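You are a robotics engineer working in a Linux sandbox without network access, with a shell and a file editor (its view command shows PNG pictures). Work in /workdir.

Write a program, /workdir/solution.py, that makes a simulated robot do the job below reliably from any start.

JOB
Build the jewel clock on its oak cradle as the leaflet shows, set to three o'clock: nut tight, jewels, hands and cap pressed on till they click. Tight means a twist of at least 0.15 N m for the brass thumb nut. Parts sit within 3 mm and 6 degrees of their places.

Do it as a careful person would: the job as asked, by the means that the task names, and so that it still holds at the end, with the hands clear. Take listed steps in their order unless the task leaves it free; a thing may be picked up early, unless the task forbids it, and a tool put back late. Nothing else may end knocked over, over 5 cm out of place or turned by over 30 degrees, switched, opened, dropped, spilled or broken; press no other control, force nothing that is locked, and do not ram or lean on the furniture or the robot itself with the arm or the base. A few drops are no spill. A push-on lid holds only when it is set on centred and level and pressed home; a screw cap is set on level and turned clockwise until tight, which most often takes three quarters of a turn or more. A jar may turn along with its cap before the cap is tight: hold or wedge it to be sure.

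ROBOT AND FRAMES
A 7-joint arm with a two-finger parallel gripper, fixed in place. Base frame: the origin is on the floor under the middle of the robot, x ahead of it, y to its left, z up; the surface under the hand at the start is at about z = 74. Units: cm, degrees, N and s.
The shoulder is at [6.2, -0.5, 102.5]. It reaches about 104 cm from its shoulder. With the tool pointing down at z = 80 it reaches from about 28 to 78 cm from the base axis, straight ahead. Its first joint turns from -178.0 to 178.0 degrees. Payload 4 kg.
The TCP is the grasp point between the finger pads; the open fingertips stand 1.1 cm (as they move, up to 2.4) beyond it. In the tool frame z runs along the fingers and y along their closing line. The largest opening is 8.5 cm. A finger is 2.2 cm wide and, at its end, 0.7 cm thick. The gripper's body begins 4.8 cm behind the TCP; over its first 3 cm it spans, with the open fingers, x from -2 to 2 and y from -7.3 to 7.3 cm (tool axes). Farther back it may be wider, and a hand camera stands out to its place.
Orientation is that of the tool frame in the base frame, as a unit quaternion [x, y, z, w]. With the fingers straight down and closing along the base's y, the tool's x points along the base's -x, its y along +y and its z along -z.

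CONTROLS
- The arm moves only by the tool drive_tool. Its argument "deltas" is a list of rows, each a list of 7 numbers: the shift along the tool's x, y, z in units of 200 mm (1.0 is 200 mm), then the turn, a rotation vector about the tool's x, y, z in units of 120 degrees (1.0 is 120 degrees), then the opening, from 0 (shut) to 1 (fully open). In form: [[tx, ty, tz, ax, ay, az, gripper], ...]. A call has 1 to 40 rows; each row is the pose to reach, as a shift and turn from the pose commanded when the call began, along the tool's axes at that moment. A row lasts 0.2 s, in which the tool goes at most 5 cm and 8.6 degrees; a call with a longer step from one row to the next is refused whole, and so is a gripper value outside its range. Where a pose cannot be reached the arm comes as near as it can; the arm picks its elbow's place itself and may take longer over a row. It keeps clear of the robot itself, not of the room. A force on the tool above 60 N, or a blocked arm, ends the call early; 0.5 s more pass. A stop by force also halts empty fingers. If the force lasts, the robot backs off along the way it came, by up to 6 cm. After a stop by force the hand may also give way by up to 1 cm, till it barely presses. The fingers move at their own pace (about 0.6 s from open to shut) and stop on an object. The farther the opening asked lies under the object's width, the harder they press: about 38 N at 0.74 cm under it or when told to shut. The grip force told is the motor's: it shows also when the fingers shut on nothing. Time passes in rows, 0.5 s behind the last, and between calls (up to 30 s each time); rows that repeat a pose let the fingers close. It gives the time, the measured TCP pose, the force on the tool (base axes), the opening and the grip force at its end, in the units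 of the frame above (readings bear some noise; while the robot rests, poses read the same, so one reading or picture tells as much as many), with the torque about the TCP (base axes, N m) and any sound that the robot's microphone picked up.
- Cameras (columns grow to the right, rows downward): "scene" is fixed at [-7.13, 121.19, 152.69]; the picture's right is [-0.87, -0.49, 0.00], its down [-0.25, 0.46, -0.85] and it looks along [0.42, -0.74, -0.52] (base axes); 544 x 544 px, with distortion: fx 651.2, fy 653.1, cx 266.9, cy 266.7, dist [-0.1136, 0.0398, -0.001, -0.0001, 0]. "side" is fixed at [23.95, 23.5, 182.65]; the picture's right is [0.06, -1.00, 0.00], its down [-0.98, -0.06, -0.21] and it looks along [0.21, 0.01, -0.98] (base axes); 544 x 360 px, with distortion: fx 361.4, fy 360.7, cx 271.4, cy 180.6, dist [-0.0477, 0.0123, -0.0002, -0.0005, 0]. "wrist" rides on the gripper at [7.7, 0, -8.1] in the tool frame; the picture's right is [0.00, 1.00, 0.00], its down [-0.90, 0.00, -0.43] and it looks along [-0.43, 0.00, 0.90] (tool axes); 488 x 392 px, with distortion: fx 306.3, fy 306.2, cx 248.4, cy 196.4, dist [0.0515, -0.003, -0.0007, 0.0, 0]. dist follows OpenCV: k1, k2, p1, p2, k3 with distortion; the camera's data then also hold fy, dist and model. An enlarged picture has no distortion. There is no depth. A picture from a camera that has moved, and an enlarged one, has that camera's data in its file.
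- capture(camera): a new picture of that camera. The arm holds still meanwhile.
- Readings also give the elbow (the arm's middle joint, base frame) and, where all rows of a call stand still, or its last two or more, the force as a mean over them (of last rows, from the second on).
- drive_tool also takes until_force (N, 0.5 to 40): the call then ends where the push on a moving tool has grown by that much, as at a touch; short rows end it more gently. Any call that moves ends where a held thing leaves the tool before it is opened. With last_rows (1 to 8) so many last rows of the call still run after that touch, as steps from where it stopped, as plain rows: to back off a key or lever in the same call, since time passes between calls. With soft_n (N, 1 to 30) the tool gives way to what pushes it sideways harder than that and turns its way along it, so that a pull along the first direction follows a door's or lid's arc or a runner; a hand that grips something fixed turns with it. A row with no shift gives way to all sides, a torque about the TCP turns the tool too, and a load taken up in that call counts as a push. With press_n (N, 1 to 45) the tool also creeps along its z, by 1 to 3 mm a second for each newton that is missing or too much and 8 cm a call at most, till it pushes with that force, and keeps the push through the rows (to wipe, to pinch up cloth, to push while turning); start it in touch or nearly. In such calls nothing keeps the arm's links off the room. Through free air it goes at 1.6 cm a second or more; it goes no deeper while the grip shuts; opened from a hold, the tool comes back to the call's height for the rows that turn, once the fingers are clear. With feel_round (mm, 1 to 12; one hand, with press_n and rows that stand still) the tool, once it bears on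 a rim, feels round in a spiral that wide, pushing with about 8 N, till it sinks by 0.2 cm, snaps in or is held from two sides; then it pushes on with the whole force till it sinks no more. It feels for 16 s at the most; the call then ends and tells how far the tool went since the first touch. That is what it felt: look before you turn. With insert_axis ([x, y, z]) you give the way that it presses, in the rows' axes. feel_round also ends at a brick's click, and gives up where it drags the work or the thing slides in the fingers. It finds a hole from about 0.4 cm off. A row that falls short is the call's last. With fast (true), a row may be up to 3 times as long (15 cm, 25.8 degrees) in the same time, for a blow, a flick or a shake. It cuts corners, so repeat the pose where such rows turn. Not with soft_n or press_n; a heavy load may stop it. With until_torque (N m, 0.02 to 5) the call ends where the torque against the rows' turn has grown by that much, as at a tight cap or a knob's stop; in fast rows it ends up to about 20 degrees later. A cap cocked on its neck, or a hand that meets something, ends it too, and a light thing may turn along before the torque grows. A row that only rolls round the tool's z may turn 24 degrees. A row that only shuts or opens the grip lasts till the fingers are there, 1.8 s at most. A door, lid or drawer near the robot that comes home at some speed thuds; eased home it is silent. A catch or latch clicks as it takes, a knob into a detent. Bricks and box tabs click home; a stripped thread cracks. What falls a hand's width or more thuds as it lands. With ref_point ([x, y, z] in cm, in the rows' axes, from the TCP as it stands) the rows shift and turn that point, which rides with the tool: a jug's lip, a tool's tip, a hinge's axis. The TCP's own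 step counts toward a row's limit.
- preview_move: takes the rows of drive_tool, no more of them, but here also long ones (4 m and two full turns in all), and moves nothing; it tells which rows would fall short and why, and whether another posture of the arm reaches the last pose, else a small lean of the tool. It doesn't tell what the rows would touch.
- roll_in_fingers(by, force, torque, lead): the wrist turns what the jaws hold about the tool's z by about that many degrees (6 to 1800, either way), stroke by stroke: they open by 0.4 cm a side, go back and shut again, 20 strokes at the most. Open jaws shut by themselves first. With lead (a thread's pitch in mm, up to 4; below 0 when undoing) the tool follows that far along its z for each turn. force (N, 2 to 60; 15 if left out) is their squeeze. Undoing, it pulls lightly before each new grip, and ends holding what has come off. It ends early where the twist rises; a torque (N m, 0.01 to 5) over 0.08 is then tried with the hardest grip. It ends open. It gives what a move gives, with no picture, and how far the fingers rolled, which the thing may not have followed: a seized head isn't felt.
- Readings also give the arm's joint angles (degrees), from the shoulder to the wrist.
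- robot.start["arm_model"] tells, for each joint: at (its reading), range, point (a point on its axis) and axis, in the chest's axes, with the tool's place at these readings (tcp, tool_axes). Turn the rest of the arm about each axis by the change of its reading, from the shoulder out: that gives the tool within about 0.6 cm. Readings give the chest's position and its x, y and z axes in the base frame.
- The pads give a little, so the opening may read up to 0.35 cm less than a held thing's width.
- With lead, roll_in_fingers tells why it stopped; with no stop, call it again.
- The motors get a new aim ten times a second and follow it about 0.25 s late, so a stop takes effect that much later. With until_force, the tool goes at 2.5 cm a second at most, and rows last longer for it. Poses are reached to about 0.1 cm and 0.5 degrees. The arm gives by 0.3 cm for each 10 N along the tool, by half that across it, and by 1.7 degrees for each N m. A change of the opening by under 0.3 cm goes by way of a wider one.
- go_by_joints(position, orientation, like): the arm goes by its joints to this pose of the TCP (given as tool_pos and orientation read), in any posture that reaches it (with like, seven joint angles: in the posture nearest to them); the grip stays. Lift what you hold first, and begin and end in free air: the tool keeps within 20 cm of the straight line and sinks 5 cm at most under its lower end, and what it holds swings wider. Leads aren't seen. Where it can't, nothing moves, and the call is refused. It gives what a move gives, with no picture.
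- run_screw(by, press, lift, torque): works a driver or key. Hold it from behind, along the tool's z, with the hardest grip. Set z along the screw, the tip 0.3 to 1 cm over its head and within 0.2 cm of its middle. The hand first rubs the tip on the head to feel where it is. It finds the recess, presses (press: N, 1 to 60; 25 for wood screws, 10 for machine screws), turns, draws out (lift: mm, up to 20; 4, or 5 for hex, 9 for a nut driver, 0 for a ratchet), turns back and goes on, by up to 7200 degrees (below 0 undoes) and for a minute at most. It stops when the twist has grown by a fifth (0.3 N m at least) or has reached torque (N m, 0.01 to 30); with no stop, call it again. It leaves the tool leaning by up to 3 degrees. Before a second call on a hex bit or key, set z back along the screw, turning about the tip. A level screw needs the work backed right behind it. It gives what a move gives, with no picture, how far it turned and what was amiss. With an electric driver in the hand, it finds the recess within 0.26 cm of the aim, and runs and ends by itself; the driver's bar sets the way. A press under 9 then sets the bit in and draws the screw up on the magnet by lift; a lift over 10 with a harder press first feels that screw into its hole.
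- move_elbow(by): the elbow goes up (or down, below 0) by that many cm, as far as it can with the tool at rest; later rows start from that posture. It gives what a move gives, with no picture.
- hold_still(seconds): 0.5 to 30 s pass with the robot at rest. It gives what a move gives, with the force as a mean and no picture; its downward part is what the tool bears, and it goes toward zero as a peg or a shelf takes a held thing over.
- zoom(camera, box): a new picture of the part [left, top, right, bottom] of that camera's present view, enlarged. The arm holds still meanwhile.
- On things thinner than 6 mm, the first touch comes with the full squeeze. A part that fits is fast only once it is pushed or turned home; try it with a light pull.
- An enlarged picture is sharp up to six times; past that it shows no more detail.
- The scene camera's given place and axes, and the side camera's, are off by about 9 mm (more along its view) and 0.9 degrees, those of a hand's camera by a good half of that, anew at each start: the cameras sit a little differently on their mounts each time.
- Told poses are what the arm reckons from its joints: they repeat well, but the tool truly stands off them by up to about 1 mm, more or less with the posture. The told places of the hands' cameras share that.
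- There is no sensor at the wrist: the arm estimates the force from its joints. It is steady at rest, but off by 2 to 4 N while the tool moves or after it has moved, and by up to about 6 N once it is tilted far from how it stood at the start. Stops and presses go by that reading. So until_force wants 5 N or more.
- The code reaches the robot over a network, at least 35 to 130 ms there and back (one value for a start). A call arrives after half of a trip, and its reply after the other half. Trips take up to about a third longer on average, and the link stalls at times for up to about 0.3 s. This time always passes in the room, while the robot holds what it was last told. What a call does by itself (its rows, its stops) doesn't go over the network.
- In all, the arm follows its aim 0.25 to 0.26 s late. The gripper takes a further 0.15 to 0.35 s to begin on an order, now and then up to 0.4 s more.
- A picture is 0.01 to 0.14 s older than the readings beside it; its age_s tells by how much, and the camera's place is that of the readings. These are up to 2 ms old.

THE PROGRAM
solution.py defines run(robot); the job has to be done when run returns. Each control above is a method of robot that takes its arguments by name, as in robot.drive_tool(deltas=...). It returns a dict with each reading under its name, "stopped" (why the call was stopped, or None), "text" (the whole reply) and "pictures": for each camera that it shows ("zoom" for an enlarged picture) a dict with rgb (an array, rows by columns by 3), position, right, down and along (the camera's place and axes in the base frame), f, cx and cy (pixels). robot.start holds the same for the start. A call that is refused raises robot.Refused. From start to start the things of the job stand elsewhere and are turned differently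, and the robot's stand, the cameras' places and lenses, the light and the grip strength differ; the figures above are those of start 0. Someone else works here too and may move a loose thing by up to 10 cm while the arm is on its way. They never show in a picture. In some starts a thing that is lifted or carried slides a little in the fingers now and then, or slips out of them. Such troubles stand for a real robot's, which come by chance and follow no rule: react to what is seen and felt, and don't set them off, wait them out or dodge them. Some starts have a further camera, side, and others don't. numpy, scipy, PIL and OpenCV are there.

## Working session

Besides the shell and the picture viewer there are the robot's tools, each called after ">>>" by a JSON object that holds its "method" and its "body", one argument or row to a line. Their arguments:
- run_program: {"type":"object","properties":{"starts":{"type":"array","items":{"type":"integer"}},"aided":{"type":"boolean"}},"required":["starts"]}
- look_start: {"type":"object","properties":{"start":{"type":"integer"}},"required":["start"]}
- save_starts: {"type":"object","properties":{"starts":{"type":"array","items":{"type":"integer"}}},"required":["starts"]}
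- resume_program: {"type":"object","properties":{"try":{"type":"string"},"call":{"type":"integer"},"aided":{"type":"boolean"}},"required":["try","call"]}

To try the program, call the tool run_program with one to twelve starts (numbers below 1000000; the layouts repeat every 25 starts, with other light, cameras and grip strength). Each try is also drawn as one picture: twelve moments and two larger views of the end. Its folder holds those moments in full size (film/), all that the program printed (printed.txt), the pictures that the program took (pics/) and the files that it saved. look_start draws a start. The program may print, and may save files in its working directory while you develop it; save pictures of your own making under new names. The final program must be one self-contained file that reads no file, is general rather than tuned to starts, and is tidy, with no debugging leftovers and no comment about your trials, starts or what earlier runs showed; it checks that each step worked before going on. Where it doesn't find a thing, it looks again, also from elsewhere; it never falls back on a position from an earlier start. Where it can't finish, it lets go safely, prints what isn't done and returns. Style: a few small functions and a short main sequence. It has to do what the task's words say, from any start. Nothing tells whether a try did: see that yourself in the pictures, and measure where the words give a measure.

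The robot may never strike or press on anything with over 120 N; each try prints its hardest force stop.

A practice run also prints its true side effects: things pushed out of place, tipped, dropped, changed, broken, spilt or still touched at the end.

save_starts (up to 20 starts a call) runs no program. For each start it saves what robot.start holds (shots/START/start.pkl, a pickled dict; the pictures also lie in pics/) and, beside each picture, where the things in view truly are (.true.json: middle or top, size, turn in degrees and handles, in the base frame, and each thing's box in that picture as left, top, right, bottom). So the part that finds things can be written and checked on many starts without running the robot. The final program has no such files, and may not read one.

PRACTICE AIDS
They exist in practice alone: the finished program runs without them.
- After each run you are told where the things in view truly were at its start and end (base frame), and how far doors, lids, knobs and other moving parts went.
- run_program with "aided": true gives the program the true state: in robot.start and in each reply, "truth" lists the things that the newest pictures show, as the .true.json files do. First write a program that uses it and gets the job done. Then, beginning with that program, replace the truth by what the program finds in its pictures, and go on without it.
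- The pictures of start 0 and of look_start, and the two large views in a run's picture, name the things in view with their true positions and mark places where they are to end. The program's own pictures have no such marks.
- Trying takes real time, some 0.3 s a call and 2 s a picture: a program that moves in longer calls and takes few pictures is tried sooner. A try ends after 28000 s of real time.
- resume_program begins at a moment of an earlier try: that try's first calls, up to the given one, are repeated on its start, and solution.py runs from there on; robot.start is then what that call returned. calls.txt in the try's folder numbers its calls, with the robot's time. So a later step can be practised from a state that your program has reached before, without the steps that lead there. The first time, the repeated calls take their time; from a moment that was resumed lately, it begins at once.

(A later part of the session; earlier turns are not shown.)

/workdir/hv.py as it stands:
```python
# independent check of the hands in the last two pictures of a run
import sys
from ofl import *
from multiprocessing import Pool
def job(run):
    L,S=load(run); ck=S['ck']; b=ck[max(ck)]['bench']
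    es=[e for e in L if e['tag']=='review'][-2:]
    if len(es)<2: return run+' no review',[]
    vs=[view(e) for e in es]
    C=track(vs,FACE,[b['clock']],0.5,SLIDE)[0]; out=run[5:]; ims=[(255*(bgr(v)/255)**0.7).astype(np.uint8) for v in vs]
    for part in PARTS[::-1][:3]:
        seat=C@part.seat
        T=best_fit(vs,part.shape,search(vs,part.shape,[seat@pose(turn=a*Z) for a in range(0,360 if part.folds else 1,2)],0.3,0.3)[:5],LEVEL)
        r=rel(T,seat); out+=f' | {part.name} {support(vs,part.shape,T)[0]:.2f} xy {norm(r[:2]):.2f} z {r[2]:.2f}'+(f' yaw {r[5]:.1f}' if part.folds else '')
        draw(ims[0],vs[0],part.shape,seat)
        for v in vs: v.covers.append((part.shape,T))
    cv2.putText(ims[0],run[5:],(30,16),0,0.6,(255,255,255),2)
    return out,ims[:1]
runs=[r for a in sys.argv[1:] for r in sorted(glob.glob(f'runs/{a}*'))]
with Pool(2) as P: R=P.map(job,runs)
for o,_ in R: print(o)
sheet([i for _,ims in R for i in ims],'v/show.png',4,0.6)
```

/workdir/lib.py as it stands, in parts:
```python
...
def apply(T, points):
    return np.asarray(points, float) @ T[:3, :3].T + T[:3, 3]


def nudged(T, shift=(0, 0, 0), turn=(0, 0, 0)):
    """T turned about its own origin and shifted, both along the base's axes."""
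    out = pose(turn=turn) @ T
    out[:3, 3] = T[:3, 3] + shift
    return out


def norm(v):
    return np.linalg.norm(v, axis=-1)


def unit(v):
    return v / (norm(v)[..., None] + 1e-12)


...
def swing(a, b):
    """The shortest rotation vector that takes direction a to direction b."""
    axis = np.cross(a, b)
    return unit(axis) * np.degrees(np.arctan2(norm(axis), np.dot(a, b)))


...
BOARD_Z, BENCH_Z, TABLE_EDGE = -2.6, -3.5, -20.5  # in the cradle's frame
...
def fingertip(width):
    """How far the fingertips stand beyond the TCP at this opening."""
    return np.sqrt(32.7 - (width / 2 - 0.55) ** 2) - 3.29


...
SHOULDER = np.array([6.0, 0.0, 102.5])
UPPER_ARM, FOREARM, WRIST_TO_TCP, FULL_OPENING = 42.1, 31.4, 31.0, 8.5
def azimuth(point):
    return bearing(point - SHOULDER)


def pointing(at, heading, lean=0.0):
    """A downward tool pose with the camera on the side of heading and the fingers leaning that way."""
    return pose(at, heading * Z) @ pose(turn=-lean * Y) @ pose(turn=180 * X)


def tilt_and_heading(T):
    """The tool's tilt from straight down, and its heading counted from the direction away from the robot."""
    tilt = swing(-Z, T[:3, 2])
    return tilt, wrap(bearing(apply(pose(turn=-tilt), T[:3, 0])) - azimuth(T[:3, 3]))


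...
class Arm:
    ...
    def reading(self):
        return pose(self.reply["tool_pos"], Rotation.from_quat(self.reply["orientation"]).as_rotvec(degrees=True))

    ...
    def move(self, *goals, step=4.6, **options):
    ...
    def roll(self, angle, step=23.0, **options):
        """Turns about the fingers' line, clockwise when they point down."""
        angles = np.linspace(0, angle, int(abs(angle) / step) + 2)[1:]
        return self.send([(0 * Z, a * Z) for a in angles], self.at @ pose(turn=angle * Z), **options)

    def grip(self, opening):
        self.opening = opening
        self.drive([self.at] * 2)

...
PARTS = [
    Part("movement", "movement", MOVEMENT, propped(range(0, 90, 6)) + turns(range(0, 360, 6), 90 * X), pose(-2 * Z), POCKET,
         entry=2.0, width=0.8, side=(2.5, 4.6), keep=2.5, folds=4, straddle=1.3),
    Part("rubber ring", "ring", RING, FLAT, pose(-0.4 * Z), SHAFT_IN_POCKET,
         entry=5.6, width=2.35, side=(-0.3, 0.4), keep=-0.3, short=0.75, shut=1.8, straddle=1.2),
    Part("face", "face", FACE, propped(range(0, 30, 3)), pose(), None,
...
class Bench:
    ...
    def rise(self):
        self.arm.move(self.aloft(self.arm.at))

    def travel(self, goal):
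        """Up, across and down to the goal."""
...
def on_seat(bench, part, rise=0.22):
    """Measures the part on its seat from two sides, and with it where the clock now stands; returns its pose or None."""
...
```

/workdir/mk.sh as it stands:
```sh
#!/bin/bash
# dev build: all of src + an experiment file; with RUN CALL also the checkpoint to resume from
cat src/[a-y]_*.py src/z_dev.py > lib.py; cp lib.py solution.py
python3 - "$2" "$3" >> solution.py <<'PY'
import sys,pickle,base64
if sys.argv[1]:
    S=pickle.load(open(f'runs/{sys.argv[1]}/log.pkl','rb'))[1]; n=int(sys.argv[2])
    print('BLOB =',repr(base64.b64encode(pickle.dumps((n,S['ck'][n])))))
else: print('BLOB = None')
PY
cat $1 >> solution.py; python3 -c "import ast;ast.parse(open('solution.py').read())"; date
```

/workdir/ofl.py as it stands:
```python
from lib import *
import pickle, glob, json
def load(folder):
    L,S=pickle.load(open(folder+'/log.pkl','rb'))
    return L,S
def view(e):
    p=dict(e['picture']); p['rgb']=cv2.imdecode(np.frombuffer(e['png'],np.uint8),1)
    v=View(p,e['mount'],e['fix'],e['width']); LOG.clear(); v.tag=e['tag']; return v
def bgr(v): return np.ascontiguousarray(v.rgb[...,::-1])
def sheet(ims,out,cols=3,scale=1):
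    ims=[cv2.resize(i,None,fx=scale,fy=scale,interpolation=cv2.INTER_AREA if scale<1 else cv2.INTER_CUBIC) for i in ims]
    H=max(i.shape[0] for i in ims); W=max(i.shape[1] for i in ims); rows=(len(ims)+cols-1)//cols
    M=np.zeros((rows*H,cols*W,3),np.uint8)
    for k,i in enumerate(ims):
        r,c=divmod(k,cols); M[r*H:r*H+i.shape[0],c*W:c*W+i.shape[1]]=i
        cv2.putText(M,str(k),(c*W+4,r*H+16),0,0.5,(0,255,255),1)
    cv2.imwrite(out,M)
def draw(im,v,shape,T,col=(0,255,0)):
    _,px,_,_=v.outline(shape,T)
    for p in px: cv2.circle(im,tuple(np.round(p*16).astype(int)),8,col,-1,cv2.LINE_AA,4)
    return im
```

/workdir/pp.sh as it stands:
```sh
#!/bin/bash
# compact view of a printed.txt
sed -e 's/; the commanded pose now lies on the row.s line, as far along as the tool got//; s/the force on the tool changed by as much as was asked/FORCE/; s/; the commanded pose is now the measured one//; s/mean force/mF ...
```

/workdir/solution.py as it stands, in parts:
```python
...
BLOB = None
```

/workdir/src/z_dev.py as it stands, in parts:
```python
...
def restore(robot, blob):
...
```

>>> {"method": "run_program", "body": {
  "starts": [2,6,8,9,11,12]
}}

```text
start 2: the program ran to its end; ended at 895 s after 563 calls; force stops 0; side effects: none; picture: runs/020_start2/film.png
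truly, at the start (base frame, cm): black clock movement middle [39.6, 26.5, 78.2], turned -151.0 degrees; red rubber ring middle [27.6, 47.4, 76.1], turned -45.0 degrees; cream clock face middle [38.1, 58.2, 75.7], turned 133.0 degrees; silver washer middle [23.3, 51.6, 76.1], turned -45.0 degrees; brass thumb nut middle [30.5, 39.2, 75.3], turned -56.0 degrees; red jewel middle [51.9, 21.8, 75.7], turned -38.0 degrees; orange jewel middle [61.3, 3.4, 74.8], turned -110.0 degrees; yellow jewel middle [58.2, 20.6, 75.7], turned -56.0 degrees; green jewel middle [75.3, 23.4, 75.7], turned 17.0 degrees; blue jewel middle [74.8, 9.9, 75.7], turned -35.0 degrees; purple jewel middle [85.3, 23.3, 75.7], turned -79.0 degrees; red jewel middle [49.1, 50.5, 75.7], turned 45.0 degrees; orange jewel middle [48.1, 24.0, 75.7], turned 38.0 degrees; yellow jewel middle [55.1, 9.3, 74.8], turned -74.0 degrees; green jewel middle [64.2, 0.5, 74.8], turned 141.0 degrees; blue jewel middle [67.9, 22.9, 75.7], turned -33.0 degrees
truly, at the end (base frame, cm): black clock movement middle [53.8, 38.9, 79.2], turned -45.0 degrees; red rubber ring middle [53.2, 38.3, 77.3], turned -66.0 degrees; cream clock face middle [53.8, 39.0, 78.3], turned -45.0 degrees; silver washer middle [53.2, 38.3, 79.3], turned -67.0 degrees; brass thumb nut middle [53.2, 38.3, 79.9], turned -103.0 degrees; red jewel middle [48.2, 33.3, 78.9], turned -75.0 degrees; orange jewel middle [60.0, 40.2, 78.9], turned -16.0 degrees; yellow jewel middle [46.3, 40.1, 78.9], turned -14.0 degrees; green jewel middle [58.2, 33.3, 78.9], turned 31.0 degrees; blue jewel middle [51.3, 45.2, 78.9], turned 1.0 degrees; purple jewel middle [51.4, 31.4, 78.9], turned -89.0 degrees; red jewel middle [58.2, 43.4, 78.9], turned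 -31.0 degrees; orange jewel middle [46.3, 36.4, 78.9], turned 106.0 degrees; yellow jewel middle [60.0, 36.5, 78.9], turned -76.0 degrees; green jewel middle [48.1, 43.3, 78.9], turned 179.0 degrees; blue jewel middle [55.0, 31.5, 78.9], turned -14.0 degrees
The clock is built and shows three o'clock.

start 6: the program ran to its end; ended at 1082 s after 634 calls; force stops 0; side effects: none; picture: runs/020_start6/film.png
truly, at the start (base frame, cm): black clock movement middle [37.6, 21.6, 78.4], turned -83.0 degrees; red rubber ring middle [43.0, 54.0, 76.1], turned -90.0 degrees; cream clock face middle [61.5, 60.2, 75.7], turned -101.0 degrees; silver washer middle [43.0, 60.0, 76.1], turned -90.0 degrees; brass thumb nut middle [36.9, 53.6, 74.4], turned 0.0 degrees; red jewel middle [34.9, 11.0, 74.8], turned -138.0 degrees; orange jewel middle [56.4, 8.3, 75.7], turned -95.0 degrees; yellow jewel middle [61.7, -14.3, 74.8], turned 101.0 degrees; green jewel middle [65.6, -7.6, 75.7], turned 147.0 degrees; blue jewel middle [52.6, 17.3, 75.7], turned -51.0 degrees; purple jewel middle [35.9, 3.4, 74.8], turned -21.0 degrees; red jewel middle [41.7, 32.5, 75.7], turned -81.0 degrees; orange jewel middle [70.1, 21.0, 75.7], turned -147.0 degrees; yellow jewel middle [68.7, 11.7, 75.7], turned 21.0 degrees; green jewel middle [57.3, 42.3, 75.7], turned 138.0 degrees; blue jewel middle [35.9, 32.3, 74.8], turned 150.0 degrees
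truly, at the end (base frame, cm): black clock movement middle [55.3, 29.6, 79.2], turned -90.0 degrees; red rubber ring middle [54.5, 29.5, 77.3], turned -128.0 degrees; cream clock face middle [55.4, 29.6, 78.3], turned -90.0 degrees; silver washer middle [54.5, 29.6, 79.3], turned -129.0 degrees; brass thumb nut middle [54.5, 29.6, 79.9], turned -33.0 degrees; red jewel middle [47.4, 29.7, 78.9], turned 29.0 degrees; orange jewel middle [60.6, 26.0, 78.9], turned -61.0 degrees; yellow jewel middle [58.0, 23.5, 78.9], turned 100.0 degrees; green jewel middle [54.6, 36.7, 78.9], turned -180.0 degrees; blue jewel middle [58.1, 35.8, 78.9], turned -91.0 degrees; purple jewel middle [48.3, 26.1, 78.9], turned -36.0 degrees; red jewel middle [61.6, 29.6, 78.9], turned -121.0 degrees; orange jewel middle [48.4, 33.2, 78.9], turned -149.0 degrees; yellow jewel middle [51.0, 35.8, 78.9], turned 30.0 degrees; green jewel middle [54.5, 22.5, 78.9], turned 120.0 degrees; blue jewel middle [50.9, 23.5, 78.9], turned 121.0 degrees
nut: it slipped out of the fingers
The clock is built and shows three o'clock.

start 8: the program ran to its end; ended at 787 s after 512 calls; force stops 0; side effects: none; picture: runs/020_start8/film.png
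truly, at the start (base frame, cm): black clock movement middle [41.9, 19.9, 78.2], turned 134.0 degrees; red rubber ring middle [48.0, 29.0, 76.1], turned -90.0 degrees; cream clock face middle [66.1, 31.7, 75.7], turned -10.0 degrees; silver washer middle [48.0, 35.0, 76.1], turned -90.0 degrees; brass thumb nut middle [56.5, 55.5, 74.4], turned -149.0 degrees; red jewel middle [72.1, -27.7, 75.7], turned 76.0 degrees; orange jewel middle [56.3, 17.5, 75.7], turned -40.0 degrees; yellow jewel middle [45.6, -33.0, 75.7], turned -90.0 degrees; green jewel middle [74.5, -18.4, 75.7], turned 179.0 degrees; blue jewel middle [59.9, -8.9, 75.7], turned 39.0 degrees; purple jewel middle [39.5, 5.9, 74.8], turned -42.0 degrees; red jewel middle [48.2, -12.8, 75.7], turned 85.0 degrees; orange jewel middle [63.6, -31.8, 75.7], turned 79.0 degrees; yellow jewel middle [45.0, -25.8, 75.7], turned -119.0 degrees; green jewel middle [52.0, -16.8, 75.7], turned 27.0 degrees; blue jewel middle [45.9, 1.8, 75.7], turned 172.0 degrees
truly, at the end (base frame, cm): black clock movement middle [60.4, 4.6, 79.2], turned -91.0 degrees; red rubber ring middle [59.6, 4.6, 77.3], turned -108.0 degrees; cream clock face middle [60.5, 4.6, 78.3], turned -90.0 degrees; silver washer middle [59.6, 4.6, 79.3], turned -135.0 degrees; brass thumb nut middle [59.6, 4.6, 79.9], turned -179.0 degrees; red jewel middle [52.5, 4.6, 78.9], turned 60.0 degrees; orange jewel middle [65.8, 1.1, 78.9], turned -15.0 degrees; yellow jewel middle [56.1, 10.8, 78.9], turned -31.0 degrees; green jewel middle [59.6, 11.7, 78.9], turned -118.0 degrees; blue jewel middle [56.1, -1.5, 78.9], turned 80.0 degrees; purple jewel middle [65.8, 8.2, 78.9], turned -105.0 degrees; red jewel middle [66.7, 4.6, 78.9], turned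 104.0 degrees; orange jewel middle [53.5, 8.2, 78.9], turned 150.0 degrees; yellow jewel middle [63.2, -1.5, 78.9], turned -74.0 degrees; green jewel middle [59.6, -2.5, 78.9], turned 45.0 degrees; blue jewel middle [63.2, 10.8, 78.9], turned 180.0 degrees
blue jewel at 4: it slipped out of the fingers
The clock is built and shows three o'clock.

start 9: the program ran to its end; ended at 888 s after 576 calls; force stops 0; side effects: none; picture: runs/020_start9/film.png
truly, at the start (base frame, cm): black clock movement middle [46.4, 25.6, 78.5], turned -135.0 degrees; red rubber ring middle [17.0, 58.0, 76.1], turned -45.0 degrees; cream clock face middle [25.7, 72.4, 75.7], turned -45.0 degrees; silver washer middle [12.7, 62.2, 76.1], turned -45.0 degrees; brass thumb nut middle [12.0, 67.8, 75.3], turned 145.0 degrees; red jewel middle [39.3, 34.4, 75.7], turned -15.0 degrees; orange jewel middle [52.6, 11.7, 74.8], turned 77.0 degrees; yellow jewel middle [72.6, 24.8, 75.7], turned 41.0 degrees; green jewel middle [61.0, 12.2, 75.7], turned -153.0 degrees; blue jewel middle [59.9, 31.2, 75.7], turned -130.0 degrees; purple jewel middle [29.4, 39.5, 75.7], turned 45.0 degrees; red jewel middle [65.2, 31.3, 75.7], turned 47.0 degrees; orange jewel middle [74.1, 31.1, 75.7], turned 21.0 degrees; yellow jewel middle [69.1, 35.1, 75.7], turned 48.0 degrees; green jewel middle [64.3, 46.7, 75.7], turned -74.0 degrees; blue jewel middle [23.5, 43.4, 74.8], turned -48.0 degrees
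truly, at the end (base frame, cm): black clock movement middle [43.0, 49.4, 79.2], turned -46.0 degrees; red rubber ring middle [42.4, 48.8, 77.3], turned -56.0 degrees; cream clock face middle [43.1, 49.4, 78.3], turned -45.0 degrees; silver washer middle [42.5, 48.8, 79.3], turned -75.0 degrees; brass thumb nut middle [42.5, 48.8, 79.9], turned 78.0 degrees; red jewel middle [47.5, 53.8, 78.9], turned -15.0 degrees; orange jewel middle [35.6, 46.9, 78.9], turned 151.0 degrees; yellow jewel middle [35.6, 50.5, 78.9], turned 60.0 degrees; green jewel middle [37.4, 53.7, 78.9], turned -119.0 degrees; blue jewel middle [40.6, 55.6, 78.9], turned -99.0 degrees; purple jewel middle [40.7, 41.9, 78.9], turned 16.0 degrees; red jewel middle [37.5, 43.7, 78.9], turned 18.0 degrees; orange jewel middle [49.3, 50.6, 78.9], turned 75.0 degrees; yellow jewel middle [49.3, 47.0, 78.9], turned 75.0 degrees; green jewel middle [47.5, 43.8, 78.9], turned -75.0 degrees; blue jewel middle [44.3, 41.9, 78.9], turned -45.0 degrees
yellow jewel at 8: it slipped out of the fingers
green jewel at 9: it slipped out of the fingers
green jewel at 9: it slipped out of the fingers
The clock is built and shows three o'clock.

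start 11: the program ran to its end; ended at 1026 s after 629 calls; force stops 0; side effects: none; picture: runs/020_start11/film.png
truly, at the start (base frame, cm): black clock movement middle [28.7, 30.7, 78.2], turned 44.0 degrees; red rubber ring middle [27.6, 40.3, 76.1], turned -45.0 degrees; cream clock face middle [36.3, 54.7, 75.7], turned -45.0 degrees; silver washer middle [23.3, 44.5, 76.1], turned -45.0 degrees; brass thumb nut middle [35.9, 28.6, 75.3], turned -121.0 degrees; red jewel middle [74.3, 12.7, 75.7], turned -165.0 degrees; orange jewel middle [59.4, 7.2, 75.7], turned -132.0 degrees; yellow jewel middle [35.0, 21.4, 74.8], turned -38.0 degrees; green jewel middle [41.6, 14.8, 74.8], turned 121.0 degrees; blue jewel middle [85.3, 7.6, 75.7], turned -108.0 degrees; purple jewel middle [52.2, 47.4, 75.7], turned -40.0 degrees; red jewel middle [66.4, 38.4, 75.7], turned 10.0 degrees; orange jewel middle [65.2, 18.5, 75.7], turned -118.0 degrees; yellow jewel middle [67.5, 7.3, 75.7], turned -164.0 degrees; green jewel middle [61.9, 0.1, 75.7], turned -122.0 degrees; blue jewel middle [49.3, 15.2, 75.7], turned -100.0 degrees
truly, at the end (base frame, cm): black clock movement middle [53.8, 31.9, 79.2], turned -45.0 degrees; red rubber ring middle [53.2, 31.3, 77.3], turned -87.0 degrees; cream clock face middle [53.8, 31.9, 78.3], turned -45.0 degrees; silver washer middle [53.2, 31.3, 79.3], turned -80.0 degrees; brass thumb nut middle [53.2, 31.3, 79.9], turned -148.0 degrees; red jewel middle [48.2, 26.3, 78.9], turned -179.0 degrees; orange jewel middle [46.4, 29.5, 78.9], turned -60.0 degrees; yellow jewel middle [46.3, 33.1, 78.9], turned -15.0 degrees; green jewel middle [58.2, 26.3, 78.9], turned 165.0 degrees; blue jewel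 middle [55.1, 24.5, 78.9], turned -76.0 degrees; purple jewel middle [51.4, 24.5, 78.9], turned -106.0 degrees; red jewel middle [58.2, 36.3, 78.9], turned 16.0 degrees; orange jewel middle [60.1, 33.2, 78.9], turned -48.0 degrees; yellow jewel middle [60.1, 29.5, 78.9], turned -107.0 degrees; green jewel middle [48.2, 36.3, 78.9], turned -75.0 degrees; blue jewel middle [51.4, 38.2, 78.9], turned -74.0 degrees
The clock is built and shows three o'clock.

start 12: the program ran to its end; ended at 657 s after 354 calls; force stops 0; side effects: clock jewel2 is still touched; picture: runs/020_start12/film.png
truly, at the start (base frame, cm): black clock movement middle [30.7, 40.4, 78.5], turned -125.0 degrees; red rubber ring middle [20.5, 54.4, 76.1], turned -45.0 degrees; cream clock face middle [34.9, 68.7, 75.7], turned -51.0 degrees; silver washer middle [16.3, 58.7, 76.1], turned -45.0 degrees; brass thumb nut middle [24.2, 56.1, 75.3], turned 69.0 degrees; red jewel middle [73.2, 17.7, 75.7], turned 50.0 degrees; orange jewel middle [60.1, 20.1, 75.7], turned -62.0 degrees; yellow jewel middle [68.1, 50.0, 74.8], turned 87.0 degrees; green jewel middle [62.7, 23.8, 75.7], turned -29.0 degrees; blue jewel middle [80.5, 29.3, 75.7], turned 146.0 degrees; purple jewel middle [28.2, 47.9, 75.7], turned 77.0 degrees; red jewel middle [35.6, 34.6, 75.7], turned -20.0 degrees; orange jewel middle [59.1, 13.7, 75.7], turned 80.0 degrees; yellow jewel middle [69.9, 25.1, 75.7], turned -90.0 degrees; green jewel middle [56.3, 23.2, 75.7], turned -66.0 degrees; blue jewel middle [67.3, 41.9, 75.7], turned -66.0 degrees
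truly, at the end (base frame, cm): black clock movement middle [46.6, 46.0, 79.2], turned -47.0 degrees; red rubber ring middle [46.0, 45.5, 77.3], turned -75.0 degrees; cream clock face middle [46.7, 46.0, 78.3], turned -45.0 degrees; silver washer middle [46.0, 45.4, 79.3], turned -63.0 degrees; brass thumb nut middle [46.0, 45.4, 79.9], turned 3.0 degrees; red jewel middle [73.2, 17.7, 75.7], turned 50.0 degrees; orange jewel middle [52.9, 47.2, 78.9], turned 14.0 degrees; yellow jewel middle [68.1, 50.1, 77.3], turned 87.0 degrees; green jewel middle [62.7, 23.8, 75.7], turned -29.0 degrees; blue jewel middle [80.5, 29.3, 75.7], turned 146.0 degrees; purple jewel middle [28.2, 47.9, 75.7], turned 77.0 degrees; red jewel middle [51.1, 50.4, 78.9], turned -16.0 degrees; orange jewel middle [59.1, 13.7, 75.7], turned 80.0 degrees; yellow jewel middle [69.9, 25.1, 75.7], turned -90.0 degrees; green jewel middle [56.3, 23.2, 75.7], turned -66.0 degrees; blue jewel middle [67.3, 41.9, 75.7], turned -66.0 degrees
nut: it does not come tight
yellow jewel at 2: there is no room to set it down
yellow jewel at 2: there is no room to set it down
yellow jewel at 2: there is no room to set it down
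yellow jewel at 2: there is no room to set it down
yellow jewel at 2: there is no room to set it down
yellow jewel at 2: there is no room to set it down
yellow jewel at 2: there is no room to set it down
yellow jewel at 2: there is no room to set it down
yellow jewel at 2: there is no room to set it down
yellow jewel at 2: there is no room to set it down
yellow jewel at 2: there is no room to set it down
yellow jewel at 2: there is no room to set it down
yellow jewel at 2: there is no room to set it down
yellow jewel at 2: there is no room to set it down
yellow jewel at 2: there is no room to set it down
yellow jewel at 2: there is no room to set it down
Stopped: the yellow jewel at 2 could not be fitted
Could not stand clear: there is no room to set it down
Not done: yellow jewel at 2, green jewel at 3, blue jewel at 4, purple jewel at 5, red jewel at 6, orange jewel at 7, yellow jewel at 8, green jewel at 9, blue jewel at 10, purple jewel at 11, hour hand, minute hand, cap
```

```bash
cd /workdir; python3 hv.py 020; ./pp.sh 020_start12 '^$' 150 | sed -E 's/np.float64//g' | awk '/== next nut/{f=1} /== next orange jewel at 1/{f=0} f' | head -70;  ./pp.sh 020_start12 '^$' 150 | sed -E 's/np.float64//g' | awk '/== next yellow jewel at 2/{f=1} f' | head -14
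```

```text
020_start11 | cap 0.73 xy 0.04 z -0.01 | minute hand 0.74 xy 0.04 z -0.02 yaw -0.2 | hour hand 0.73 xy 0.04 z 0.03 yaw 0.1
runs/020_start12 no review
020_start2 | cap 0.79 xy 0.04 z 0.05 | minute hand 0.76 xy 0.04 z 0.07 yaw 0.1 | hour hand 0.77 xy 0.03 z 0.08 yaw -0.5
020_start6 | cap 0.77 xy 0.12 z 0.00 | minute hand 0.76 xy 0.11 z 0.03 yaw 0.1 | hour hand 0.75 xy 0.12 z -0.03 yaw 0.0
020_start8 | cap 0.74 xy 0.09 z -0.01 | minute hand 0.76 xy 0.09 z 0.02 yaw -0.1 | hour hand 0.73 xy 0.10 z -0.01 yaw 0.1
020_start9 | cap 0.73 xy 0.04 z 0.03 | minute hand 0.75 xy 0.05 z 0.03 yaw 0.2 | hour hand 0.72 xy 0.05 z 0.04 yaw 0.6
[121] == next nut 175.9 J3 -6.1
[121] try 1.07 [-7.67 23.17 -1.9]
[125] recognise nut True 0.72 [-7.64 23.17 -2.51 1.17 -3.61 -3.4]
[125] hold 0.63 0.02 [(394.94345449579725), 0] -0.0 2.91
[127] above 0.61 [-0.02 -0.04 0 0 0. 0] [-0.01 -0.01 0.01 -0.09 0.03 -0.11]
[130] grip 2.4 23.9
[134] in hand 0.63 [-0.06 0 -0.02 2.61 0.46 0.01] 2.4
[134] mark 0.58 [0.04 0.02 0 0 0 0]
[136] in F [-1.7, -1.3, 4.7] Tz -0.01 w 2.4 
[136] gap -0.05 [-0.04 -0.01]
[137] first turn F [-1.8, -2.4, 4.3] Tz 0.0 w 2.4 
[139] let go F [0.0, -1.3, 0.2] Tz -0.03 w 3.2 
[144] stroke F [-2.1, -1.6, -0.4] Tz 0.04 w 2.21 
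[149] stroke F [-0.5, -0.4, -0.5] Tz 0.01 w 2.37 
[154] stroke F [-1.5, -0.9, 0.8] Tz -0.13 w 2.37 
[159] stroke F [-0.7, -1.2, 0.1] Tz -0.13 w 2.21 
[164] stroke F [-0.3, -2.1, 0.8] Tz -0.1 w 2.37 
[169] stroke F [-0.4, -2.4, 0.3] Tz -0.06 w 2.37 
[174] stroke F [-0.5, -0.7, 0.3] Tz -0.02 w 2.21 
[179] stroke F [0.9, -2.3, -0.5] Tz -0.06 w 2.37 
[184] stroke F [-0.4, -1.5, 0.2] Tz -0.07 w 2.4 
[189] stroke F [-2.0, -2.2, 0.3] Tz -0.03 w 2.24 
[194] stroke F [1.1, -2.5, -1.3] Tz -0.3 w 2.24 stopped in row 4: TORQUE
[195] tighten F [1.4, 0.1, -0.9] Tz -0.11 w 2.37 
[195] 5.85
[200] stroke F [-0.1, -0.2, -0.7] Tz -0.15 w 2.3 stopped in row 1: TORQUE
[201] tighten F [0.3, -0.7, -0.3] Tz 0.27 w 2.27 
[201] 75.14
[206] stroke F [0.1, -0.7, 0.1] Tz 0.0 w 2.3 stopped in row 1: TORQUE
[207] tighten F [1.3, -1.4, 0.7] Tz 0.09 w 2.3 
[207] 73.32
[212] stroke F [1.4, -1.3, 1.1] Tz -0.12 w 2.3 stopped in row 1: TORQUE
[213] tighten F [0.6, -0.8, 0.1] Tz 0.22 w 2.3 
[213] 71.59
[218] stroke F [0.6, -0.8, 0.3] Tz -0.03 w 2.3 stopped in row 1: TORQUE
[219] tighten F [-0.8, -2.6, 0.3] Tz 0.2 w 2.27 
[219] 72.79
[224] stroke F [0.2, -1.0, 0.8] Tz 0.02 w 2.24 stopped in row 1: TORQUE
[225] tighten F [0.7, 0.2, -0.5] Tz 0.14 w 2.24 
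[225] 75.02
[230] stroke F [1.3, -0.7, -0.5] Tz 0.13 w 2.24 stopped in row 1: TORQUE
[231] tighten F [0.4, -1.4, 1.0] Tz 0.18 w 2.21 
[231] 74.64
[236] stroke F [0.3, 0.1, 0.6] Tz -0.07 w 2.24 stopped in row 1: TORQUE
[237] tighten F [-1.1, -1.4, -0.7] Tz 0.12 w 2.24 
[237] 72.93
[239] TROUBLE nut it does not come tight
[251] clock 0.7 [0.1 0.13 0 0 0. -0.78]
[255] seated nut 0.75 [-0.08 0.06 0.01 -0.23 -0.67 -3.7]
[255] runout [-0.08 0.06 0]
[259] stroke F [1.0, -1.3, 0.0] Tz -0.12 w 2.24 stopped in row 2: TORQUE
[260] tighten F [1.1, -0.6, -0.1] Tz 0.11 w 2.24 
[260] 71.36
[265] stroke F [0.3, -1.5, 0.6] Tz -0.04 w 2.24 stopped in row 2: TORQUE
[266] tighten F [-1.0, -2.2, 0.9] Tz 0.14 w 2.24 
[266] 70.49
[271] stroke F [0.0, -0.8, -1.2] Tz -0.07 w 2.24 stopped in row 2: TORQUE
[272] tighten F [-1.5, -2.2, 0.1] Tz 0.2 w 2.24 
[272] 69.25
[277] stroke F [-0.7, 0.7, 1.3] Tz 0.11 w 2.24 stopped in row 2: TORQUE
[278] tighten F [-2.2, -1.2, 0.8] Tz 0.18 w 2.24 
[278] 67.93
[283] stroke F [-0.1, 1.1, 0.5] Tz -0.12 w 2.27 stopped in row 2: TORQUE
[284] tighten F [-2.1, -1.3, 1.0] Tz 0.25 w 2.24 
[284] 65.41
[289] stroke F [0.8, -1.4, -0.1] Tz 0.01 w 2.24 stopped in row 2: TORQUE
[290] tighten F [-1.8, -2.0, 0.4] Tz 0.21 w 2.24 
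[290] 65.98
[295] stroke F [2.4, -1.1, 0.8] Tz -0.14 w 2.3 stopped in row 2: TORQUE
[296] tighten F [-1.2, -1.3, 1.2] Tz 0.12 w 2.27 stopped in row 31: TORQUE
[340] == next yellow jewel at 2 630.6 J3 2.5
[340] try 1.25 [19. -12.33 -1.9]
[344] recognise yellow jewel at 2 True 0.83 [19.01 -12.33 -1.83 -179.55 6.12 0.03]
[344] colour yellow
[348] recognise yellow jewel at 2 True 0.77 [19.01 -12.33 -1.79 -179.62 5.91 -0.05]
[348] colour yellow
[348] hold none
[348] hold 2.13 5.17 [(176.16266336475283), -125] 55.0 6.31
[350] above 0.79 [0.06 -0.01 0 0 0 0.08] [0.01 0.01 0.02 -0.13 -0.02 0.01]
[353] grip 1.98 23.7
[354] TROUBLE yellow jewel at 2 there is no room to set it down
[354] TROUBLE yellow jewel at 2 there is no room to set it down
[354] TROUBLE yellow jewel at 2 there is no room to set it down
[354] TROUBLE yellow jewel at 2 there is no room to set it down
```

View /workdir/v/show.png

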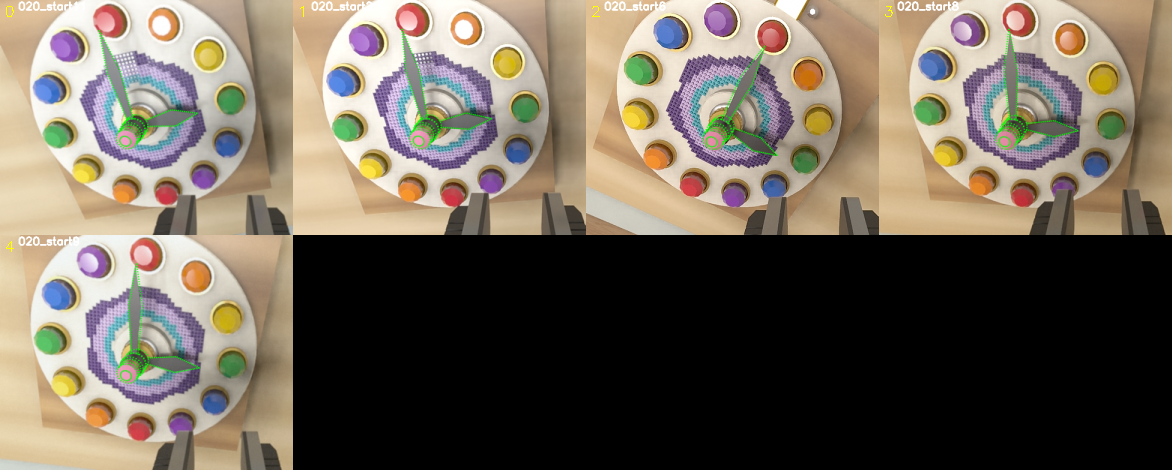

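```bash
cd /workdir && cat > t19.py <<'EOF'
from ofl import *
L,S=load('runs/020_start12'); F=S['ck'][340]['bench']['frame']
for x,y in [(-12,14),(-12,-14),(-12,-24),(-4,14),(6,14)]:
    spot=apply(F,(x,y,BOARD_Z)); out=[]
    for h in (0,30,60,90):
        tool=pointing(spot+2.5*Z,azimuth(spot)+h,-35)
        def info(T):
            line = apply(T, -WRIST_TO_TCP * Z) - SHOULDER; length = norm(line)
            along = (length ** 2 + UPPER_ARM ** 2 - FOREARM ** 2) / (2 * length)
            elbow = unit(line) * along + unit(np.cross(line, np.cross(Z, line))) * np.sqrt(max(UPPER_ARM ** 2 - along ** 2,0))
            return round(length,1), round(norm(swing(unit(line - elbow), T[:3, 2])))
        out.append((h,*map(float,info(tool)),*map(float,info(nudged(tool,8*Z)))))
    print(x,y,round(norm((spot-SHOULDER)[:2])),out)
import pickle
st=pickle.load(open('shots/12/start.pkl','rb')); print([j['range'] for j in (st['arm_model']['joints'] if 'joints' in st['arm_model'] else st['arm_model'])] if 1 else 0)
EOF
python3 t19.py; for r in runs/020_start*; do ./pp.sh ${r#runs/} '^$' 150 | grep -E "tighten|spot|TROUBLE|tamp|push 1|twist" | cut -c1-110 | head -12; echo; done
```

```text
-12 14 52 [(0, 69.3, 103.0, 69.8, 111.0), (30, 67.5, 96.0, 68.0, 104.0), (60, 62.3, 80.0, 62.9, 87.0), (90, 54.5, 59.0, 55.1, 67.0)]
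-12 -14 49 [(0, 67.2, 97.0, 67.7, 105.0), (30, 65.4, 91.0, 66.0, 99.0), (60, 60.3, 77.0, 60.9, 84.0), (90, 52.5, 58.0, 53.2, 65.0)]
-12 -24 52 [(0, 70.2, 105.0, 70.7, 113.0), (30, 68.4, 98.0, 68.9, 106.0), (60, 63.2, 81.0, 63.7, 89.0), (90, 55.3, 60.0, 56.0, 68.0)]
-4 14 59 [(0, 76.9, 125.0, 77.3, 131.0), (30, 75.0, 122.0, 75.5, 128.0), (60, 69.7, 94.0, 70.2, 101.0), (90, 61.7, 68.0, 62.3, 74.0)]
6 14 69 [(0, 86.5, 125.0, 86.9, 130.0), (30, 84.6, 122.0, 85.0, 127.0), (60, 79.1, 112.0, 79.5, 117.0), (90, 71.0, 84.0, 71.4, 91.0)]
[83] tamp rubber ring 7 F [-1.9, -0.2, 6.5] Tz 0.16 w 1.15 
[197] tighten F [-0.2, 0.1, 0.6] Tz -0.03 w 2.2 
[208] tighten F [0.7, 1.1, 0.2] Tz 0.21 w 2.2 
[214] tighten F [-0.8, 1.5, -0.4] Tz 0.04 w 2.27 
[220] tighten F [-2.3, -0.1, -0.4] Tz 0.11 w 2.35 
[226] tighten F [-0.1, 0.8, -0.5] Tz 0.21 w 2.25 stopped in row 4: TORQUE
[304] spot 3.06 -35.0 [-6.5 20.28 0.13]
[328] spot 3.91 -0.0 [-6. 20. 0.44]
[347] spot 3.58 -35.0 [-6.75 20.23 0.11]
[457] spot 2.51 55.0 [-1.74 15.85 -0.09]
[477] spot 2.81 55.0 [-1.52 15.87 -0.09]

[195] tighten F [1.4, 0.1, -0.9] Tz -0.11 w 2.37 
[201] tighten F [0.3, -0.7, -0.3] Tz 0.27 w 2.27 
[207] tighten F [1.3, -1.4, 0.7] Tz 0.09 w 2.3 
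[213] tighten F [0.6, -0.8, 0.1] Tz 0.22 w 2.3 
[219] tighten F [-0.8, -2.6, 0.3] Tz 0.2 w 2.27 
[225] tighten F [0.7, 0.2, -0.5] Tz 0.14 w 2.24 
[231] tighten F [0.4, -1.4, 1.0] Tz 0.18 w 2.21 
[237] tighten F [-1.1, -1.4, -0.7] Tz 0.12 w 2.24 
[239] TROUBLE nut it does not come tight
[260] tighten F [1.1, -0.6, -0.1] Tz 0.11 w 2.24 
[266] tighten F [-1.0, -2.2, 0.9] Tz 0.14 w 2.24 
[272] tighten F [-1.5, -2.2, 0.1] Tz 0.2 w 2.24 

[198] tighten F [0.4, -0.2, 0.1] Tz 0.08 w 2.41 
[204] tighten F [0.0, 0.9, 0.1] Tz 0.29 w 2.23 
[210] tighten F [1.1, -0.8, 0.1] Tz 0.23 w 2.29 
[216] tighten F [1.0, -0.8, -1.1] Tz 0.1 w 2.23 stopped in row 31: TORQUE
[258] push 12 F [-2.2, -3.3, 7.6] Tz 0.01 w 2.0 heard: snap
[276] spot 2.7 55.0 [-13.51 -21.11 -0.09]
[296] spot 2.72 55.0 [-13.31 -21.23 -0.09]
[551] push 12 F [1.0, -0.5, 0.1] Tz -0.01 w 1.36 heard: snap|stopped in row 8: FORCE

[146] TROUBLE nut it slipped out of the fingers
[177] tighten F [-0.3, -0.2, 0.9] Tz 0.01 w 2.21 
[203] tighten F [2.7, 0.7, 2.1] Tz -0.01 w 2.24 
[209] tighten F [0.2, 1.6, 0.5] Tz -0.12 w 2.32 
[225] tighten F [1.0, -0.6, 2.6] Tz -0.12 w 2.4 
[231] tighten F [2.1, -2.3, 0.7] Tz 0.0 w 2.21 
[237] tighten F [0.7, -1.1, 0.1] Tz 0.09 w 2.24 stopped in row 5: TORQUE
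[291] spot 3.61 -35.0 [1.52 -36.2 0.13]
[311] spot 3.8 0.0 [2. -32. 0.44]
[330] spot 3.67 -35.0 [1.26 -36.17 0.11]
[418] spot 2.28 55.0 [4.28 -20.3 -0.09]
[437] spot 2.65 55.0 [4.5 -20.26 -0.09]

[152] tighten F [0.6, -1.4, 1.0] Tz -0.05 w 2.2 
[198] tighten F [-0.1, -1.5, 2.1] Tz 0.01 w 2.24 stopped in row 15: TORQUE
[284] TROUBLE blue jewel at 4 it slipped out of the fingers

[196] tighten F [1.3, -2.8, -1.3] Tz -0.09 w 2.21 stopped in row 22: TORQUE
[362] TROUBLE yellow jewel at 8 it slipped out of the fingers
[398] TROUBLE green jewel at 9 it slipped out of the fingers
[424] TROUBLE green jewel at 9 it slipped out of the fingers
[541] push 12 F [0.6, -0.5, -2.2] Tz 0.0 w 1.48 the tool went since the first touch: [-0.05, -0.29, -1.37]|hea
[563] push 12 F [-2.0, -3.6, 13.5] Tz 0.05 w 1.35 heard: snap
Traceback (most recent call last):
  File "/workdir/t19.py", line 15, in <module>
    st=pickle.load(open('shots/12/start.pkl','rb')); print([j['range'] for j in (st['arm_model']['joints'] if 'joints' in st['arm_model'] else st['arm_model'])] if 1 else 0)
                                                            ~^^^^^^^^^
TypeError: string indices must be integers, not 'str'
```

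```bash
cd /workdir; cat > x7.py <<'EOF'

def main(robot):
    bench = restore(robot, BLOB); arm = bench.arm
    arm.reply = robot.start; arm.at = arm.reading(); arm.opening = 3.5
    part = PARTS[4]
    bench.rise(); on_seat(bench, part)
    axis = bench.clock[:3, 3]
    for k in range(12):
        grasp = pointing(axis + (2.17 + fingertip(2.35)) * Z, azimuth(axis) + 120 - 7.5 * k)
        if not k: bench.travel(nudged(grasp, 2 * Z))
        arm.move(grasp, step=1); t0 = arm.reply["wrist_torque"][2]
        arm.grip(0); w, t1 = arm.width, arm.reply["wrist_torque"][2]
        h = tilt_and_heading(arm.reading())[1]
        s = arm.roll(50, step=1.5, until_torque=0.3)
        print(k, "open", t0, "grip", w, t1, "stop", s, round(h - tilt_and_heading(arm.reading())[1], 1), arm.width, arm.reply["wrist_torque"][2], end=" ")
        arm.grip(3.5); print("after", arm.reply["wrist_torque"][2])
EOF
./mk.sh x7.py 020_start12 121
```

```text
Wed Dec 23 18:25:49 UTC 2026
```

>>> {"method": "resume_program", "body": {
  "try": "020_start12",
  "call": 239
}}

```text
start 12: the program ran to its end; ended at 583 s after 56 calls; force stops 0; side effects: none; picture: runs/021_start12/film.png
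truly, at the start (base frame, cm): black clock movement middle [30.7, 40.4, 78.5], turned -125.0 degrees; red rubber ring middle [20.5, 54.4, 76.1], turned -45.0 degrees; cream clock face middle [34.9, 68.7, 75.7], turned -51.0 degrees; silver washer middle [16.3, 58.7, 76.1], turned -45.0 degrees; brass thumb nut middle [24.2, 56.1, 75.3], turned 69.0 degrees; red jewel middle [73.2, 17.7, 75.7], turned 50.0 degrees; orange jewel middle [60.1, 20.1, 75.7], turned -62.0 degrees; yellow jewel middle [68.1, 50.0, 74.8], turned 87.0 degrees; green jewel middle [62.7, 23.8, 75.7], turned -29.0 degrees; blue jewel middle [80.5, 29.3, 75.7], turned 146.0 degrees; purple jewel middle [28.2, 47.9, 75.7], turned 77.0 degrees; red jewel middle [35.6, 34.6, 75.7], turned -20.0 degrees; orange jewel middle [59.1, 13.7, 75.7], turned 80.0 degrees; yellow jewel middle [69.9, 25.1, 75.7], turned -90.0 degrees; green jewel middle [56.3, 23.2, 75.7], turned -66.0 degrees; blue jewel middle [67.3, 41.9, 75.7], turned -66.0 degrees
truly, at the end (base frame, cm): black clock movement middle [46.7, 46.0, 79.2], turned -47.0 degrees; red rubber ring middle [46.1, 45.4, 77.3], turned -75.0 degrees; cream clock face middle [46.8, 46.0, 78.3], turned -46.0 degrees; silver washer middle [46.1, 45.4, 79.3], turned -63.0 degrees; brass thumb nut middle [46.1, 45.4, 79.9], turned 3.0 degrees; red jewel middle [73.2, 17.8, 75.7], turned 50.0 degrees; orange jewel middle [60.1, 20.1, 75.7], turned -62.0 degrees; yellow jewel middle [68.1, 50.0, 74.8], turned 87.0 degrees; green jewel middle [62.7, 23.8, 75.7], turned -29.0 degrees; blue jewel middle [80.5, 29.3, 75.7], turned 146.0 degrees; purple jewel middle [28.2, 47.9, 75.7], turned 77.0 degrees; red jewel middle [35.6, 34.7, 75.7], turned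 -20.0 degrees; orange jewel middle [59.1, 13.7, 75.7], turned 80.0 degrees; yellow jewel middle [69.9, 25.1, 75.7], turned -90.0 degrees; green jewel middle [56.3, 23.2, 75.7], turned -66.0 degrees; blue jewel middle [67.3, 41.9, 75.7], turned -66.0 degrees
0 open -0.13 grip 2.24 -0.07 stop True 4.5 2.24 0.03 after -0.01
1 open -0.14 grip 2.3 -0.1 stop True 5.3 2.37 -0.08 after -0.12
2 open -0.05 grip 2.37 -0.08 stop True 37.8 2.27 0.04 after 0.02
3 open -0.1 grip 2.4 -0.14 stop False 49.6 2.4 0.04 after 0.0
4 open -0.17 grip 2.4 -0.15 stop True 21.7 2.24 0.01 after -0.08
5 open -0.05 grip 2.3 -0.07 stop True 14.1 2.24 0.02 after -0.06
6 open -0.11 grip 2.24 -0.13 stop True 9.9 2.27 0.01 after 0.01
7 open -0.04 grip 2.24 -0.01 stop True 47.3 2.27 -0.02 after -0.09
8 open -0.08 grip 2.3 -0.1 stop False 49.9 2.37 0.13 after -0.08
9 open -0.07 grip 2.4 -0.09 stop True 31.6 2.24 0.12 after 0.0
10 open -0.15 grip 2.4 -0.12 stop False 49.8 2.4 0.02 after -0.06
11 open -0.11 grip 2.37 -0.13 stop False 50.1 2.37 -0.13 after -0.13
```

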